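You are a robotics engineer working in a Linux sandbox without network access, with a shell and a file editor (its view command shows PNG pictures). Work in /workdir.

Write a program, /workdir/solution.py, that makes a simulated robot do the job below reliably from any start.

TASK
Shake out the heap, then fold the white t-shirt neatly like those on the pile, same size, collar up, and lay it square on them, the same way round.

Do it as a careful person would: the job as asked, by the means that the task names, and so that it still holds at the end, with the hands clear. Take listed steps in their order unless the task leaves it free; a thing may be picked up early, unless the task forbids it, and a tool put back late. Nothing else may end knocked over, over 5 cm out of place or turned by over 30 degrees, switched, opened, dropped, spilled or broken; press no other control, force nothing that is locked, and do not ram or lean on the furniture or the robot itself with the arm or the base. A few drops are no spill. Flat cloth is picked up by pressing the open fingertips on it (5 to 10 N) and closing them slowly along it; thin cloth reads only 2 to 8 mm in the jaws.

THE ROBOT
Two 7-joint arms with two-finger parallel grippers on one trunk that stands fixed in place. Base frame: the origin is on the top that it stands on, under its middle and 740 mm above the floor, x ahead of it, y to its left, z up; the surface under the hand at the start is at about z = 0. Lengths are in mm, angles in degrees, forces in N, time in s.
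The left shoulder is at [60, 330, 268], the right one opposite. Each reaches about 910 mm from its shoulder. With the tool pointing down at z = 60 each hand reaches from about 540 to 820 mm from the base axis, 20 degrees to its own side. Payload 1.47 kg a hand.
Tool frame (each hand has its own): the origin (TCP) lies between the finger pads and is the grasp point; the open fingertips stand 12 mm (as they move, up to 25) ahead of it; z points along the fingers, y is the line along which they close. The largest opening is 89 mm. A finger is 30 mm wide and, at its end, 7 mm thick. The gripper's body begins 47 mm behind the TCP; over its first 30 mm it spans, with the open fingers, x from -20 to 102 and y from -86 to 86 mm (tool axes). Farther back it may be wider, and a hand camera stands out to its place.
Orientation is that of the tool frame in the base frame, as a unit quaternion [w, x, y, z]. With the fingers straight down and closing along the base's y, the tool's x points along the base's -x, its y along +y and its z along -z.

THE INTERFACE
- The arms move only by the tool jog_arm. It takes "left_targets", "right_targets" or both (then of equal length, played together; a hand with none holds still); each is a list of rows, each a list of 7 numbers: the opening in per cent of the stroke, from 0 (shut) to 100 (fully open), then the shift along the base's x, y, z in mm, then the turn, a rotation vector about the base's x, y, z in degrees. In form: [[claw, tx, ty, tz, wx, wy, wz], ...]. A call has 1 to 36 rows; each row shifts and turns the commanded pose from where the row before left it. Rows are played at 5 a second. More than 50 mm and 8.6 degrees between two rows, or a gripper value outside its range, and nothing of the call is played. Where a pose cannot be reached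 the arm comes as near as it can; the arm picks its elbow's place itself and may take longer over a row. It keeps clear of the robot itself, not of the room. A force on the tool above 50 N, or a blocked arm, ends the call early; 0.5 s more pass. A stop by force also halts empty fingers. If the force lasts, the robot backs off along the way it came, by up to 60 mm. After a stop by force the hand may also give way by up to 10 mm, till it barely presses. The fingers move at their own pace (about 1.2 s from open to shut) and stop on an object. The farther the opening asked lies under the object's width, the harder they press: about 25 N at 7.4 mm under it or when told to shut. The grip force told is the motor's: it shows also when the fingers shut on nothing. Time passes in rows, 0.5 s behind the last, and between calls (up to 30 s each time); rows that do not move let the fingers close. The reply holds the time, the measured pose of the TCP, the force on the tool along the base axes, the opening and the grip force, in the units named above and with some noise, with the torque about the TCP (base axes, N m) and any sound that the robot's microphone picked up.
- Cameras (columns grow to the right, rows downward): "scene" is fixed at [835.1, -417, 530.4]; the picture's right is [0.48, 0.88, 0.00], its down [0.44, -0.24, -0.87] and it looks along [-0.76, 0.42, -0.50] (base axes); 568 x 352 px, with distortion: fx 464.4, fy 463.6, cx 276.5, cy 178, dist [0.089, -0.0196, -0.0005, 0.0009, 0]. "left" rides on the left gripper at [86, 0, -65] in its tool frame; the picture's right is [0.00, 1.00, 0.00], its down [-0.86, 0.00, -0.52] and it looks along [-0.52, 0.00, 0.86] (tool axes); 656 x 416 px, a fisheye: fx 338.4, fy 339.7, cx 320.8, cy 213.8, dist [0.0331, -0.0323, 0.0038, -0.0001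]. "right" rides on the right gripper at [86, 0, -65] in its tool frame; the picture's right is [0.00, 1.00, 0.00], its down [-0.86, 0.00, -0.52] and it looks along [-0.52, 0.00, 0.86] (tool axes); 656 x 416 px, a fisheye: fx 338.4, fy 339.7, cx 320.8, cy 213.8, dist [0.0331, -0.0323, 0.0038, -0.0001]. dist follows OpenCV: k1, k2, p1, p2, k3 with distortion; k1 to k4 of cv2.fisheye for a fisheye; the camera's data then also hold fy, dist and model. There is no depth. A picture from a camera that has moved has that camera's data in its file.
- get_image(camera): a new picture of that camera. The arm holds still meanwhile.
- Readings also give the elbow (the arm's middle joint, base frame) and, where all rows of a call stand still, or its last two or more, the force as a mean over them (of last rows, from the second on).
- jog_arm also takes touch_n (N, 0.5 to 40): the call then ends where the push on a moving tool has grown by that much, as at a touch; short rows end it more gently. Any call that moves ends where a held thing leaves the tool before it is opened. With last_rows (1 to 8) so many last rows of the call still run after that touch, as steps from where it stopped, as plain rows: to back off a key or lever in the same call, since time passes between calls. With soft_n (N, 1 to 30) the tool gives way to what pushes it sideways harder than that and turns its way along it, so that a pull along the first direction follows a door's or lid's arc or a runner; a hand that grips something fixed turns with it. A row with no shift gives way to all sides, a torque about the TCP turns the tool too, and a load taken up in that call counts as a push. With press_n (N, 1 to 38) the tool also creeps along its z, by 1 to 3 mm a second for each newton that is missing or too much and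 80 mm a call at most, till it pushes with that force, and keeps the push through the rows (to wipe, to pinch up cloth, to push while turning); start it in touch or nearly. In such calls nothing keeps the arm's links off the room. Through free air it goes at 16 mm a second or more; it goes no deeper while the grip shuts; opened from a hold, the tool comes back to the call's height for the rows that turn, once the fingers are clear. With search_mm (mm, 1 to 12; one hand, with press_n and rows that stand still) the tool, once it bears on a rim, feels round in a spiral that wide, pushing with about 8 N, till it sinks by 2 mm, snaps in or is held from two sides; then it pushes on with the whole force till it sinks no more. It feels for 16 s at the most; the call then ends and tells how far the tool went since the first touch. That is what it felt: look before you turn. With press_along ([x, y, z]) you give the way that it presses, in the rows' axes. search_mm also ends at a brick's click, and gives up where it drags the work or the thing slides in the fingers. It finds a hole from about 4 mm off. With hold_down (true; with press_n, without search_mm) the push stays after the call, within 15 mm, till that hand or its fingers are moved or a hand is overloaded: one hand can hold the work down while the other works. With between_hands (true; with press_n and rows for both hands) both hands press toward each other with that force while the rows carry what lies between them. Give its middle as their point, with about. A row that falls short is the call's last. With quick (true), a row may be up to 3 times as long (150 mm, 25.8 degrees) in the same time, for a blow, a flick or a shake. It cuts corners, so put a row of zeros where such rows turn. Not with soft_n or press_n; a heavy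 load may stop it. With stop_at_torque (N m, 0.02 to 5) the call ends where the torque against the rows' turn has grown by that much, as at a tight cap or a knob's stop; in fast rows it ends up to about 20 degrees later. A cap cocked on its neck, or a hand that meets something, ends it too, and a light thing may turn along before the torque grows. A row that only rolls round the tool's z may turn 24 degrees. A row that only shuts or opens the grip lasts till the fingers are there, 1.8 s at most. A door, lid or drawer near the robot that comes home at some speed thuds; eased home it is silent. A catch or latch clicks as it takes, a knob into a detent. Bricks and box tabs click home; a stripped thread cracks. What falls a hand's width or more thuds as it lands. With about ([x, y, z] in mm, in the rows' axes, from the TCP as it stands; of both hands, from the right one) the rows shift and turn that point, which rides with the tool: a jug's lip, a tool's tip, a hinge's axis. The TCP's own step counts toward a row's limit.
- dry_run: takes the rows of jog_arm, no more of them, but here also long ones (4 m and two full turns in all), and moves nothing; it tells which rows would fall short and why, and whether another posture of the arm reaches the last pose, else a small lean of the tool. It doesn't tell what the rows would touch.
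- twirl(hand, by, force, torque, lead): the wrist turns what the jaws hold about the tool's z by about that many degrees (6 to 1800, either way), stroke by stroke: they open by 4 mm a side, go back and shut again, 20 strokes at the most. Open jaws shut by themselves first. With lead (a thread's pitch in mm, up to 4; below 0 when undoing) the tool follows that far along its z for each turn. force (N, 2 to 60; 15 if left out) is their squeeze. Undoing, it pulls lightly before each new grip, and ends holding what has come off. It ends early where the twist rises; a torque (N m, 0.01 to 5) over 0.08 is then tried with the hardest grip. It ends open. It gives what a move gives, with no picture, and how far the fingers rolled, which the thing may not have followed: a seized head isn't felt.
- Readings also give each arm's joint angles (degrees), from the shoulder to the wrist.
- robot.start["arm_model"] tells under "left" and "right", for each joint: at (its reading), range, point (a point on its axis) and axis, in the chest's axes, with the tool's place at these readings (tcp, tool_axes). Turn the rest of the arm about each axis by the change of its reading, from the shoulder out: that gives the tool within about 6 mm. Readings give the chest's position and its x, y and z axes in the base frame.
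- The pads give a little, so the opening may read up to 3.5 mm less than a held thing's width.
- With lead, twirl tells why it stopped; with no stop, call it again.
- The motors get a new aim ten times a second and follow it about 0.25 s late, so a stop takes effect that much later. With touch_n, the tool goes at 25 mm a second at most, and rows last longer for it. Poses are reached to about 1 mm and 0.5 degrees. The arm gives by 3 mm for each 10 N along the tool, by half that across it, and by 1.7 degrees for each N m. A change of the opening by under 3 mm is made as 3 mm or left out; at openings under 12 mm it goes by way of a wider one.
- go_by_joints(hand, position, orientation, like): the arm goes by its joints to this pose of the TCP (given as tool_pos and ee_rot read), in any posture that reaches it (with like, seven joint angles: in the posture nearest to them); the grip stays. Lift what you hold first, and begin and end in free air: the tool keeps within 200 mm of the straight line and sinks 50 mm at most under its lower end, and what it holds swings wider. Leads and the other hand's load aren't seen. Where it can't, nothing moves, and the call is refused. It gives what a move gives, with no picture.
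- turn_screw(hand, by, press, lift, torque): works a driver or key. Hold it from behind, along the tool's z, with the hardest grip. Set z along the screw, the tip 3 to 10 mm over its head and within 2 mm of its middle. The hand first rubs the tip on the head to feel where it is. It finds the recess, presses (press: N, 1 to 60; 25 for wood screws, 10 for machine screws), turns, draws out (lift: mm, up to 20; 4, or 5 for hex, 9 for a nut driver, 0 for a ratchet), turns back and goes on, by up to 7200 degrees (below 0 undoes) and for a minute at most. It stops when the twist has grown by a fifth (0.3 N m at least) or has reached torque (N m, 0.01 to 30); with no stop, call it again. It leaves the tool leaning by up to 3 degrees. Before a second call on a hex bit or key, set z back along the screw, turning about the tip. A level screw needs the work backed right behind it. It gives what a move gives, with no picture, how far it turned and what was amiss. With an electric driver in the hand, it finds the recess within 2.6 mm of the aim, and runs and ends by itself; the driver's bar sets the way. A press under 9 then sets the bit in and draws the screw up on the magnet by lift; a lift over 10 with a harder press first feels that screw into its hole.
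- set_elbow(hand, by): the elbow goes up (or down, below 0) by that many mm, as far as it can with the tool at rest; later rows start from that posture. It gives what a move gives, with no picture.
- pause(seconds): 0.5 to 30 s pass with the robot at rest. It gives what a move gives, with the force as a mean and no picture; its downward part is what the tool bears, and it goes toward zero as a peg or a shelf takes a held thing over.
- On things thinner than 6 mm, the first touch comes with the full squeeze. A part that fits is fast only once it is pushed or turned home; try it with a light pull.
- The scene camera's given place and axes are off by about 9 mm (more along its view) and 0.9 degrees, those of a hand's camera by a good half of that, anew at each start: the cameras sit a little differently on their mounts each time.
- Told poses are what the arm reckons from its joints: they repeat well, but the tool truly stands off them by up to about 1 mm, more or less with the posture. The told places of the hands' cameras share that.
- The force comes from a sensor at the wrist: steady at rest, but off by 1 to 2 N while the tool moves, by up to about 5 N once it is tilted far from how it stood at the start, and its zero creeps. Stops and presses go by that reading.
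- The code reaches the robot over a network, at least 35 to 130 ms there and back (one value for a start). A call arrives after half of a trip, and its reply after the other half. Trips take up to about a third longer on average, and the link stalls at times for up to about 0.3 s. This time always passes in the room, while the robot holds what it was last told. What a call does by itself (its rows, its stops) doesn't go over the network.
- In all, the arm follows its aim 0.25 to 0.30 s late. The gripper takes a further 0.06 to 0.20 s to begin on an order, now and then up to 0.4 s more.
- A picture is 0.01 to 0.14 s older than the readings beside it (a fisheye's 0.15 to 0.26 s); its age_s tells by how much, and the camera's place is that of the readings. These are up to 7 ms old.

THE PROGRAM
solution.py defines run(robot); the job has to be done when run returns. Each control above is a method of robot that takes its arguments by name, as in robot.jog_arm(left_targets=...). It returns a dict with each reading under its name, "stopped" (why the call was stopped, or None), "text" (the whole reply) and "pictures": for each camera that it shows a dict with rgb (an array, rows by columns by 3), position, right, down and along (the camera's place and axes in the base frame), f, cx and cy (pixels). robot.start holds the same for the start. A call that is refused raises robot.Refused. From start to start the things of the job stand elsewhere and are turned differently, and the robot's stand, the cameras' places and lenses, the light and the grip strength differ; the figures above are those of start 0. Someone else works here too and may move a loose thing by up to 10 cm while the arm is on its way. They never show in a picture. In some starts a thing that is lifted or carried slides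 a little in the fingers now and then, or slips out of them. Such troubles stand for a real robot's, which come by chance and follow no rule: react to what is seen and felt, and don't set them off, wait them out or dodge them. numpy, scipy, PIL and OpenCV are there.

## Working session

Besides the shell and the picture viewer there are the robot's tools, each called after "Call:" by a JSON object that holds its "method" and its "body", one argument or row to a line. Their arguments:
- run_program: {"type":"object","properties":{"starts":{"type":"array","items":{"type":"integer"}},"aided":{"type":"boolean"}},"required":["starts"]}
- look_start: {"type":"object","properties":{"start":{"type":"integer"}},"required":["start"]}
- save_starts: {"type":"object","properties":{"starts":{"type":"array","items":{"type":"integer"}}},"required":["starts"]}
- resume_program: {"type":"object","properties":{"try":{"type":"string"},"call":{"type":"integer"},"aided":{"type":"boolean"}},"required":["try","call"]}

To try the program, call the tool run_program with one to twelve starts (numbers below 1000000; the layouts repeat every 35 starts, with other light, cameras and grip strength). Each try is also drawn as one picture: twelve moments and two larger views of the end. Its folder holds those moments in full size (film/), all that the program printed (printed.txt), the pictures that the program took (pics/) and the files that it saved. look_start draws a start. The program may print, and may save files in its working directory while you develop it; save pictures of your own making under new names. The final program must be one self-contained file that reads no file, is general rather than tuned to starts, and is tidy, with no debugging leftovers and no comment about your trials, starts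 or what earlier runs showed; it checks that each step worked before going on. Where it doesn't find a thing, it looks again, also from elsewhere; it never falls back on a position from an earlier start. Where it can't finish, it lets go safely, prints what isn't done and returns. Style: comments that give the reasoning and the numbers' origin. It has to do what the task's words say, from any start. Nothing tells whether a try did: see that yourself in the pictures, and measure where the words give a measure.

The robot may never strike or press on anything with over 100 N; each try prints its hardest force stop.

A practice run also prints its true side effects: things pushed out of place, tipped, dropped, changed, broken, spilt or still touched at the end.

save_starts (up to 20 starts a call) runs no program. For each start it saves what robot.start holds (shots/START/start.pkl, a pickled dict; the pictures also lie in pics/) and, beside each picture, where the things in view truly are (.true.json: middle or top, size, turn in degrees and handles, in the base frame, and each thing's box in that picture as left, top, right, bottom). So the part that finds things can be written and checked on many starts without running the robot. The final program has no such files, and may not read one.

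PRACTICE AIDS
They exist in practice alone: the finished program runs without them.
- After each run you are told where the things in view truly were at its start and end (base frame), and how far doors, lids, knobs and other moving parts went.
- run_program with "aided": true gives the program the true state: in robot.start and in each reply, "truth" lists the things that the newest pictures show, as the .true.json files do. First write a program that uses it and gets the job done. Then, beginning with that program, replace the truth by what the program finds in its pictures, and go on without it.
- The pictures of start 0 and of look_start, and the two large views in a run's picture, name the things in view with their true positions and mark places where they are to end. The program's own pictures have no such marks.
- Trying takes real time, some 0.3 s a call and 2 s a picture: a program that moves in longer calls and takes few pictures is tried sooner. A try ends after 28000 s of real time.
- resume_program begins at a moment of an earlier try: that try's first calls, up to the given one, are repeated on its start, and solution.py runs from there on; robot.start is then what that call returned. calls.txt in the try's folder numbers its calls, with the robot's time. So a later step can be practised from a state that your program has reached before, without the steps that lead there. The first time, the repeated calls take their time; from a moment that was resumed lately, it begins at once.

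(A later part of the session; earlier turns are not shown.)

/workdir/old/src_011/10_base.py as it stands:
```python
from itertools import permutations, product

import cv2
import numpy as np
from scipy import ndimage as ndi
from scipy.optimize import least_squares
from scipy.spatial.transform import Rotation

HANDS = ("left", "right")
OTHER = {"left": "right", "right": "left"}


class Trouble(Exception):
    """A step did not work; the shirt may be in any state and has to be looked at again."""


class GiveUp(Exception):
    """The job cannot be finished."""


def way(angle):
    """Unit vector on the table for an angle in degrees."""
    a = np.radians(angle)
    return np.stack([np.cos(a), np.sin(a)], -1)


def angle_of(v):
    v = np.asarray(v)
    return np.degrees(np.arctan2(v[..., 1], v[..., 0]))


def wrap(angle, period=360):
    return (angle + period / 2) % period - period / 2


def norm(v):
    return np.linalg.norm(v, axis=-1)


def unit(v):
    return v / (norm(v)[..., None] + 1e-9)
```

View /workdir/out/a.png

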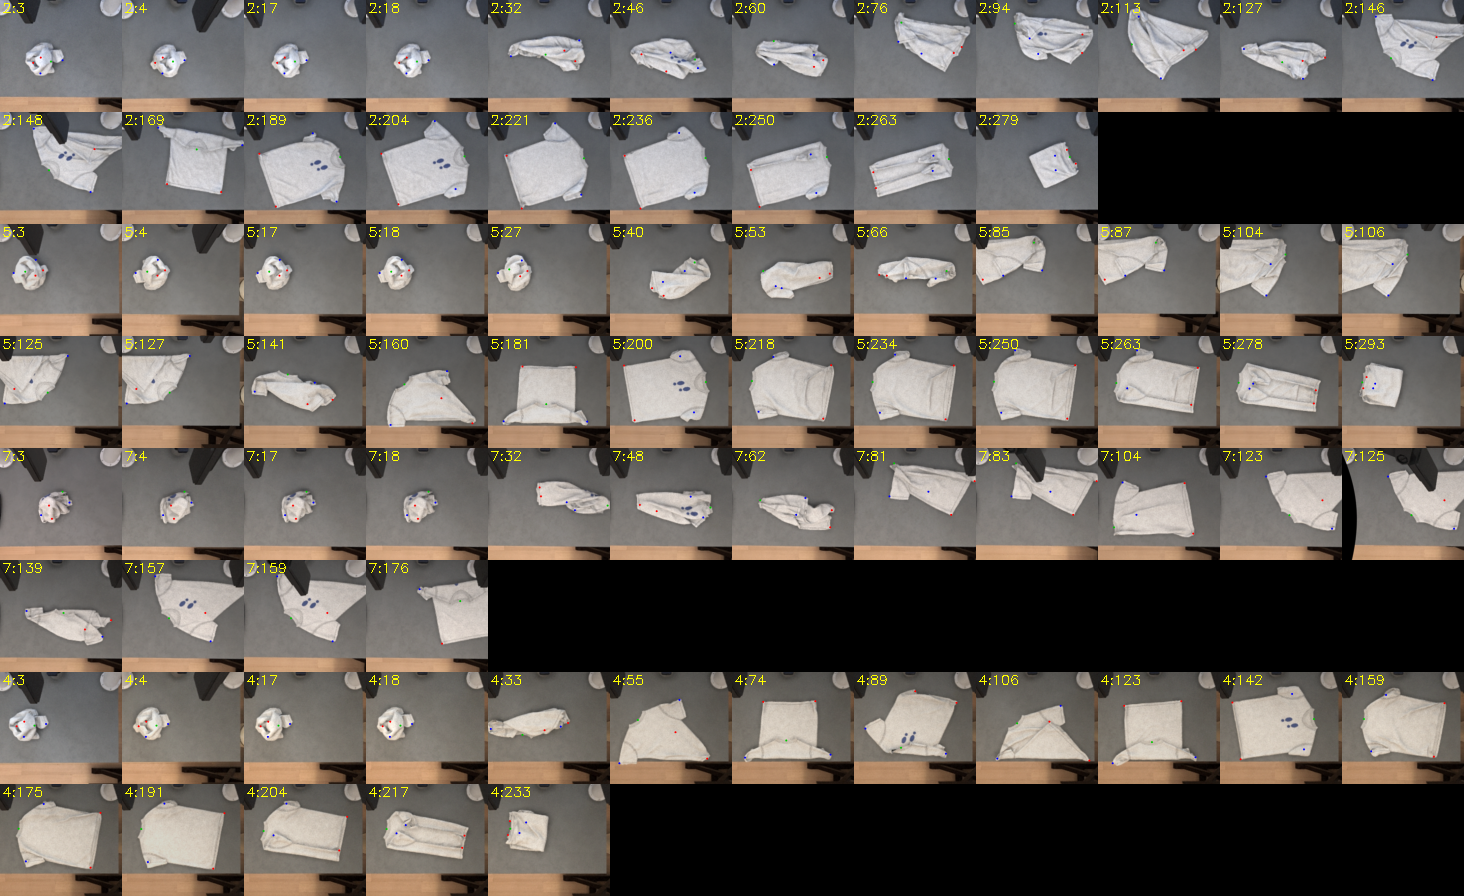

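```bash
cd /workdir && wc -l src/*.py dev/*.py dev/*.sh && cat src/10_base.py src/20_vision.py
```

```text
    49 src/10_base.py
   147 src/20_vision.py
   189 src/30_room.py
   139 src/35_cloth.py
   215 src/40_model.py
   376 src/45_plans.py
   129 src/50_arms.py
   318 src/70_job.py
    33 dev/cam.py
    11 dev/ctx.py
     3 dev/ctxdata.py
    43 dev/design.py
    17 dev/e1.py
     8 dev/e10.py
     5 dev/e11.py
    88 dev/e12.py
    16 dev/e13.py
    20 dev/e14.py
    20 dev/e15.py
     4 dev/e16.py
    14 dev/e17.py
    12 dev/e18.py
    15 dev/e19.py
    24 dev/e2.py
    14 dev/e20.py
    14 dev/e21.py
    18 dev/e22.py
     9 dev/e23.py
    13 dev/e24.py
    14 dev/e25.py
    18 dev/e26.py
    14 dev/e27.py
    27 dev/e3.py
    34 dev/e4.py
     6 dev/e5.py
    43 dev/e6.py
    41 dev/fake.py
    14 dev/feas.py
    23 dev/feas2.py
    29 dev/fin.py
    19 dev/flaps.py
     4 dev/ids.py
    24 dev/kin.py
    67 dev/lib0.py
    88 dev/lib1.py
    10 dev/lib2.py
    32 dev/logp.py
    43 dev/off.py
    12 dev/ov.py
    14 dev/pics.py
    13 dev/res.py
    16 dev/res2.py
     4 dev/rooms.py
    19 dev/row.py
    11 dev/sheet.py
     3 dev/stackim.py
    15 dev/t1.py
    18 dev/t2.py
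    45 dev/t3.py
    13 dev/t4.py
    40 dev/t5.py
    15 dev/t6.py
    16 dev/t7.py
    15 dev/tk.py
     7 dev/tow.py
     1 dev/var.py
    68 dev/vis1.py
     2 dev/mk.sh
     2 dev/post.sh
     3 dev/var.sh
  2865 total
from collections import namedtuple
from contextlib import suppress
from functools import cache
from heapq import heappop, heappush
from itertools import accumulate, islice, product, takewhile

import cv2
import numpy as np
from scipy import ndimage as ndi
from scipy.optimize import least_squares
from scipy.spatial.transform import Rotation

HANDS = ("left", "right")
OTHER = {"left": "right", "right": "left"}


class Trouble(Exception):
    """A step did not work; the shirt may be in any state and has to be looked at again."""


class Missed(Trouble):
    """A pinch took nothing, so the shirt still lies as it did."""


class GiveUp(Exception):
    """The job cannot be finished."""


def way(angle):
    """Unit vector on the table for an angle in degrees."""
    a = np.radians(angle)
    return np.stack([np.cos(a), np.sin(a)], -1)


def angle_of(v):
    v = np.asarray(v)
    return np.degrees(np.arctan2(v[..., 1], v[..., 0]))


def wrap(angle, period=360):
    return (angle + period / 2) % period - period / 2


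def norm(v):
    return np.linalg.norm(v, axis=-1)


def unit(v):
    return v / (norm(v)[..., None] + 1e-9)


# ---------------------------------------------------------------- pictures, as maps of the table
CELL = 2.0          # mm; about one pixel of a hand camera from the viewing height
GRID = np.stack(np.meshgrid(np.arange(-320, 1000, CELL), np.arange(-900, 900, CELL), indexing="ij"), -1)
# The table right in front of the robot, where its colour is sampled.
MIDDLE = (np.abs(GRID[..., 0] - 330) < 220) & (np.abs(GRID[..., 1]) < 380)


def sample(layer, points):
    """A map's values at points on the table."""
    at = (np.asarray(points, float) - GRID[0, 0]) / CELL
    values = ndi.map_coordinates(layer, at.reshape(-1, 2).T, output=float, order=1, mode="nearest")
    return values.reshape(at.shape[:-1])


def painted(polygon):
    """The map that is true inside a polygon."""
    layer = np.zeros(GRID.shape[:2], np.uint8)
    corners = (np.asarray(polygon) - GRID[0, 0])[:, ::-1] / CELL
    return cv2.fillPoly(layer, [np.round(16 * corners).astype(np.int32)], 1, shift=4) > 0


def depth_in(mask):
    """Signed distance (mm) from a mask's edge, positive inside."""
    inside, outside = (cv2.distanceTransform(m.astype(np.uint8), cv2.DIST_L2, 5) for m in (mask, ~mask))
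    return CELL * (inside - outside - 0.5 * np.sign(inside - outside))


def opened(mask, radius):
    """The mask without what is narrower than a disc of this radius (mm)."""
    size = 2 * int(radius / CELL) + 1
    disc = cv2.getStructuringElement(cv2.MORPH_ELLIPSE, (size, size))
    return cv2.morphologyEx(mask.astype(np.uint8), cv2.MORPH_OPEN, disc) > 0


def patches(mask, least=0.0):
    """The connected parts of at least this area (mm²), the largest first."""
    count, labels, stats, _ = cv2.connectedComponentsWithStats(mask.astype(np.uint8))
    areas = stats[1:, cv2.CC_STAT_AREA] * CELL ** 2
    return [labels == k + 1 for k in np.argsort(-areas) if areas[k] >= least]


def outline(mask):
    """Points along the outer edge of a mask."""
    edges = cv2.findContours(mask.astype(np.uint8), cv2.RETR_EXTERNAL, cv2.CHAIN_APPROX_NONE)[0]
    return max(edges, key=len)[:, 0, ::-1] * CELL + GRID[0, 0]


def hull(points):
    return cv2.convexHull(np.asarray(points, np.float32))[:, 0].astype(float)


class Frame:
    """Axes on the table: v runs along `angle`, u to the left of it."""

    def __init__(self, origin, angle):
        self.origin, self.angle = np.asarray(origin, float), float(angle)
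        self.along, self.side = way(angle), way(angle + 90)

    def at(self, u, v):
        u, v = np.broadcast_arrays(u, v)
        return self.origin + u[..., None] * self.side + v[..., None] * self.along

    def of(self, points):
        offset = np.asarray(points) - self.origin
        return offset @ self.side, offset @ self.along


class Shot:
    """A hand camera's picture. `mount` corrects the camera's told place (mm) and axes (degrees)."""

    def __init__(self, picture, poses, hand, mount):
        self.picture, self.poses, self.hand = picture, poses, hand
        self.told_axes = np.array([picture["right"], picture["down"], picture["along"]], float)
        self.place, self.axes = self.camera(mount)
        self.clear = self.unhidden(poses)

    def camera(self, mount):
        turn = Rotation.from_rotvec(mount[3:], degrees=True).as_matrix()
        return self.picture["position"] + mount[:3] @ self.told_axes, turn @ self.told_axes

    def remounted(self, mount):
        return Shot(self.picture, self.poses, self.hand, mount)

    def pixels(self, points):
        """OpenCV's fisheye model."""
        p, k = self.picture, self.picture["dist"]
        local = (points - self.place) @ self.axes.T
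        off_axis = norm(local[..., :2]) + 1e-9
        t = np.minimum(np.arctan2(off_axis, local[..., 2]), 1.3)
        bent = t * np.polyval([k[3], k[2], k[1], k[0], 1], t * t)
        return local[..., :2] * (bent / off_axis)[..., None] * [p["f"], p["fy"]] + [p["cx"], p["cy"]]

    def unhidden(self, poses):
        """The pixels that show neither the lens's rim nor the robot, which is as white as the shirt."""
        p = self.picture
        rows, columns = np.indices(p["rgb"].shape[:2])
        clear = (np.hypot(columns - p["cx"], rows - p["cy"]) < p["f"]).astype(np.uint8)
        balls = [([0, 0, z], MAST_RADIUS) for z in range(0, 400, 30)]
        for hand in HANDS:
            balls += [([*SHOULDER[hand][:2], z], 64 + z / 10) for z in range(0, 300, 30)]
            pose = poses[hand][None]
            arm = list(zip(arm_balls(hand, pose, *elbow_up(hand, pose)[:2])[0], BALL_RADII + 6))
            balls += arm[:5] if hand == self.hand else arm
        tool = rotation(poses[self.hand])
        balls += [(poses[self.hand][:3] + tool.apply([0, side * (50 + 0.1 * back), 4 - back]), 17)
                  for side in (-1, 1) for back in range(0, 50, 8)]      # the open fingers
        for centre, radius in balls:
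            centre = np.asarray(centre, float)
            if unit(centre - self.place) @ self.axes[2] > 0.3:
                size = p["f"] * np.arcsin(min(1, radius / norm(centre - self.place)))
                cv2.circle(clear, self.pixels(centre).astype(int).tolist(), int(1.1 * size), 0, -1)
        return clear

    def from_above(self, height):
        """Log colour of the plane at this height, and where that plane is in view."""
        points = np.concatenate([GRID, np.full(GRID.shape[:2] + (1,), height)], -1)
        at = self.pixels(points).astype(np.float32)
        colour = cv2.remap(self.picture["rgb"], at, None, cv2.INTER_CUBIC).astype(np.float32)
        seen = cv2.remap(self.clear, at, None, cv2.INTER_NEAREST) > 0
        return np.log(cv2.GaussianBlur(colour, (0, 0), 0.7) + 4), seen


class Map:
    """A shot seen from above, its colours taken relative to the bare table's.

    That cancels exposure, colour cast and the fall of the light, which differ between cameras."""

    def __init__(self, shot, height, table=MIDDLE):
        self.shot, self.height = shot, height
        colour, self.seen = shot.from_above(height)
        x, y = (GRID[..., 0] - 350) / 400, GRID[..., 1] / 500
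        terms = np.stack([np.ones_like(x), x, y, x * x, x * y, y * y], -1)
        used = (table & self.seen)[::4, ::4]
        known, values = terms[::4, ::4][used], colour[::4, ::4][used]
        # The table is darker than the shirts, so the fit starts from the darker samples.
        level, tint = values.mean(1), values[:, 0] - values[:, 2]
        low, high = np.percentile(level, [8, 45])
        bare = (level > low) & (level < high) & (np.abs(tint - np.median(tint)) < 0.1)
        for tolerance, order in ((0.2, 1), (0.15, 3), (0.12, 3), (0.1, 6), (0.09, 6), (0.08, 6)):
            fit = np.linalg.lstsq(known[bare, :order], values[bare], rcond=None)[0]
            bare = (np.abs(values - known[:, :order] @ fit) < tolerance).all(1)
        relative = colour - terms @ fit
        self.light = relative.min(-1)                       # table 0, grey shirt 0.3, white shirt 0.6
        self.warmth = relative[..., 0] - relative[..., 2]   # print -0.6, basket -0.45, wall 0.2, floor 0.43
        self.blue = self.seen & (self.warmth < -0.3)
```

```bash
cd /workdir && cat src/30_room.py
```

```text
# ---------------------------------------------------------------- the table and what stands on it
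PILE_TOP = 40.0     # two folded shirts; the cameras' fit and a touch before laying refine it


def table_outline(shots):
    """The table is the even, colourless ground; wall and floor are both warmer in tint."""
    found = np.zeros_like(MIDDLE)
    for shot in shots:
        table = MIDDLE
        for _ in range(2):      # the second pass takes the table's colour from all of it
            view = Map(shot, 0, table)
            even = np.abs(cv2.GaussianBlur(view.warmth, (0, 0), 2)) < 0.085
            parts = patches(opened(view.seen & even & (np.abs(view.light) < 0.3), 14))
            if not parts:
                raise Trouble("the table is not to be seen")
            table = max(parts, key=lambda part: (part & MIDDLE).sum())
        found |= table
    return cv2.approxPolyDP(hull(GRID[found]).astype(np.float32), 8, True)[:, 0].astype(float)


class Pile:
    """The top shirt of the pile: its frame lies at its middle, with v toward the collar."""

    def __init__(self, frame, width, length, ink, light):
        self.frame, self.width, self.length, self.ink, self.light = frame, width, length, ink, light
        self.hand = min(HANDS, key=lambda hand: norm(frame.origin - SHOULDER[hand][:2]))

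    def corners(self, margin=0.0):
        return self.frame.at(np.array([-1, 1, 1, -1]) * (self.width / 2 + margin),
                             np.array([-1, -1, 1, 1]) * (self.length / 2 + margin))


def print_dots(shot, near):
    """Middles of the dots of the pile's print, which is expected about `near`."""
    colour, seen = shot.from_above(PILE_TOP)
    area = norm(GRID - near) < 85
    if seen[area].mean() < 0.6:
        return np.zeros((0, 2))
    blueness = colour[..., 2] - colour[..., 0]
    blueness -= np.median(blueness[area & seen])
    dots = []
    for dot in patches((blueness > 0.22) & area & seen, 30):
        wider = ndi.binary_dilation(dot, iterations=2)
        if (area & seen)[wider].all():          # a dot that is cut off has no true middle
            weight = np.maximum(blueness - 0.1, 0) * wider
            dots.append(np.tensordot(weight, GRID, 2) / weight.sum())
    return np.reshape(dots, (-1, 2))


def find_pile(view, table):
    """An evenly grey rectangle with a blue print; the print lies toward the folded end."""
    inked = ndi.binary_dilation(view.blue, iterations=3)
    for dot in patches(view.blue & table, 200):
        if dot.sum() * CELL ** 2 > 2500:        # that is the basket
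            continue
        around = (norm(GRID - GRID[dot].mean(0)) < 60) & view.seen & ~inked
        if around.sum() < 1000:
            continue
        low, level, high = np.percentile(view.light[around], [20, 50, 80])
        if level < 0.12 or high - low > 0.15:   # bare table, or the folds of the heap
            continue
        cloth = view.seen & (view.light > level / 2) & (view.light < level + 0.2)
        cloth = ndi.binary_closing(cloth | (inked & (norm(GRID - GRID[dot].mean(0)) < 70)), iterations=3)
        for top in patches(opened(ndi.binary_fill_holes(cloth), 14), 30000):
            _, sides, turn = cv2.minAreaRect(outline(top).astype(np.float32))
            if not (top & dot).any() or top.sum() * CELL ** 2 < 0.85 * sides[0] * sides[1]:
                continue
            middle, ink = GRID[top].mean(0), GRID[top & view.blue].mean(0)
            to_collar = angle_of(middle - ink)
            frame, width, length = squared(top, Frame(middle, to_collar + wrap(turn - to_collar, 90)))
            if max(width, length) < 330:
                return Pile(frame, width, length, ink, level)
    return None


def extent(mask, frame, stations, across=True):
    """Where the mask begins and ends, along u at these v (or along v at these u)."""
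    run = np.arange(-600, 600.0)
    grid = (run[None], np.asarray(stations, float)[:, None])
    inside = sample(mask, frame.at(*(grid if across else grid[::-1]))) > 0.5
    met = np.where(inside.any(1), 0, np.nan)
    return met + run[inside.argmax(1)], met + run[::-1][inside[:, ::-1].argmax(1)]


def squared(mask, frame, reach=70):
    """Centres a frame on a roughly rectangular mask and turns it to its long sides."""
    stations = np.arange(-reach, reach + 1, 5.0)
    for _ in range(2):
        middle = np.mean(extent(mask, frame, stations), 0)
        met = np.isfinite(middle)
        slope, shift = np.polyfit(stations[met], middle[met], 1)
        start, end = (np.nanmedian(k) for k in extent(mask, frame, stations, across=False))
        frame = Frame(frame.at(shift, (start + end) / 2), frame.angle + np.degrees(np.arctan(slope)))
    left, right = extent(mask, frame, stations)
    return frame, np.nanmedian(right - left), end - start


def camera_mount(sightings):
    """Fits a hand camera's true place to its sightings of the print's dots, [(shot, dots)].

    The told place is off by some 5 mm and 0.5 degrees, which makes 12 mm on the table. With
    the true one, the dots come out at the same points from wherever they are seen. Gives None
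    if they don't, as when the pile was moved meanwhile."""
    first = sightings[0][1]
    start = np.column_stack([first, np.full(len(first), PILE_TOP)])
    rays = []
    for shot, dots in sightings:
        shifted = dots - dots.mean(0) + first.mean(0)
        matched = dots[norm(first[:, None] - shifted).argmin(1)]
        rays.append(unit((np.column_stack([matched, start[:, 2]]) - shot.place) @ shot.axes.T))

    def misfit(values):
        mount, rise, shifts = values[:6], values[6], values[7:].reshape(-1, 2)
        points = start + np.column_stack([shifts, np.full(len(start), rise)])
        errors = [mount / [4, 4, 9, 0.5, 0.5, 0.5], [rise / 10]]
        for (shot, _), ray in zip(sightings, rays):
            place, axes = shot.camera(mount)
            errors.append((unit((points - place) @ axes.T) - ray).ravel() / 0.002)  # 0.7 pixels
        return np.concatenate(errors)

    fit = least_squares(misfit, np.zeros(7 + first.size))
    FITS.append(fit)
    return fit.x[:6] if np.abs(fit.fun[7:]).max() < 4 else None


FITS = []


class Room:
    """The table, the walls at its edges, the basket and the pile."""

    def __init__(self, shots):
        corners = table_outline(shots)
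        self.table = painted(corners)
        self.on_table = depth_in(self.table)
        views = [Map(shot, 0, self.table) for shot in shots]
        self.walls = [wall for a, b in zip(corners, np.roll(corners, -1, 0))
                      for wall in self.wall_at(a, b, corners.mean(0), views)]
        # Nothing is known of the room behind the table, so that is shunned like a wall.
        self.walls.append((way(180), max(-corners[:, 0].min(), 115)))       # 115: the robot's own feet
        # The basket's rim is displaced outward in these maps, so its patch covers all of it.
        basket = np.zeros_like(self.table)
        for view in views:
            for patch in patches(opened(view.blue & (self.on_table > -40), 10), 5000):
                basket |= painted(hull(GRID[patch]))
        self.off_basket = -depth_in(basket) if basket.any() else np.full(basket.shape, 999.0)
        self.pile = self.off_pile = self.off_tall = self.free = self.airy = self.workable = None

    @staticmethod
    def wall_at(a, b, middle, views):
        """A wall at a long edge of the table shows as a light, slightly warm strip beyond it.

        The floor is much warmer (0.38 and up), and what lies below the table is darker."""
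        outward = way(angle_of(b - a) + 90)
        outward *= np.sign((a - middle) @ outward)
        if norm(b - a) < 250 or max(SHOULDER[hand][:2] @ outward for hand in HANDS) > a @ outward - 160:
            return []           # the arms could not work with a wall that near
        beyond = np.linspace(a, b, 40)[:, None] + np.arange(20, 90, 10)[:, None] * outward
        seen, warmth, light = np.array([[sample(layer, beyond) for layer in (view.seen, view.warmth, view.light)]
                                        for view in views]).swapaxes(0, 1)
        shown = (seen > 0.5) & (warmth > 0.1)       # not so where the arms or the basket hide the edge
        if shown.any(0).mean() < 0.35 or np.median(warmth[shown]) > 0.34 or np.median(light[shown]) < -0.08:
            return []
        return [(outward, a @ outward - 10)]        # switches stand out from it

    def set_pile(self, pile):
        """Notes the pile, and with it how much room there is (mm) at each point of the table."""
        self.pile = pile
        self.off_pile = -depth_in(painted(pile.corners(8)))
        reach = [norm(GRID - SHOULDER[hand][:2]) for hand in HANDS]
        self.off_tall = np.minimum.reduce([reach[0] - 65, reach[1] - 65, norm(GRID) - MAST_RADIUS,
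                                           self.gap(GRID, 0 * reach[0])])
        # Where cloth may lie: a little of it may reach past an open edge.
        self.free = np.minimum.reduce([self.on_table + 45, self.off_pile, self.off_tall])
        # Where it may hang: over the table, in case it slips out.
        self.airy = np.minimum(self.on_table + 30, self.off_tall)
        # Where it can be pinched: an upright hand needs 70 mm round it and reaches 715 mm.
        self.workable = np.minimum.reduce([self.on_table - 5, self.off_pile - 15, self.off_tall - 70,
                                           715 - np.minimum(*reach), GRID[..., 0] - 60])

    def gap(self, flat, height):
        """Distance of points from the walls and the basket (100 mm high)."""
        basket = np.hypot(np.maximum(sample(self.off_basket, flat), 0), np.maximum(height - 100, 0))
        return np.minimum.reduce([basket] + [offset - flat @ outward for outward, offset in self.walls])

    def over_pile(self, flat, height):
        return np.hypot(np.maximum(sample(self.off_pile, flat), 0), np.maximum(height - PILE_TOP, 0))
```

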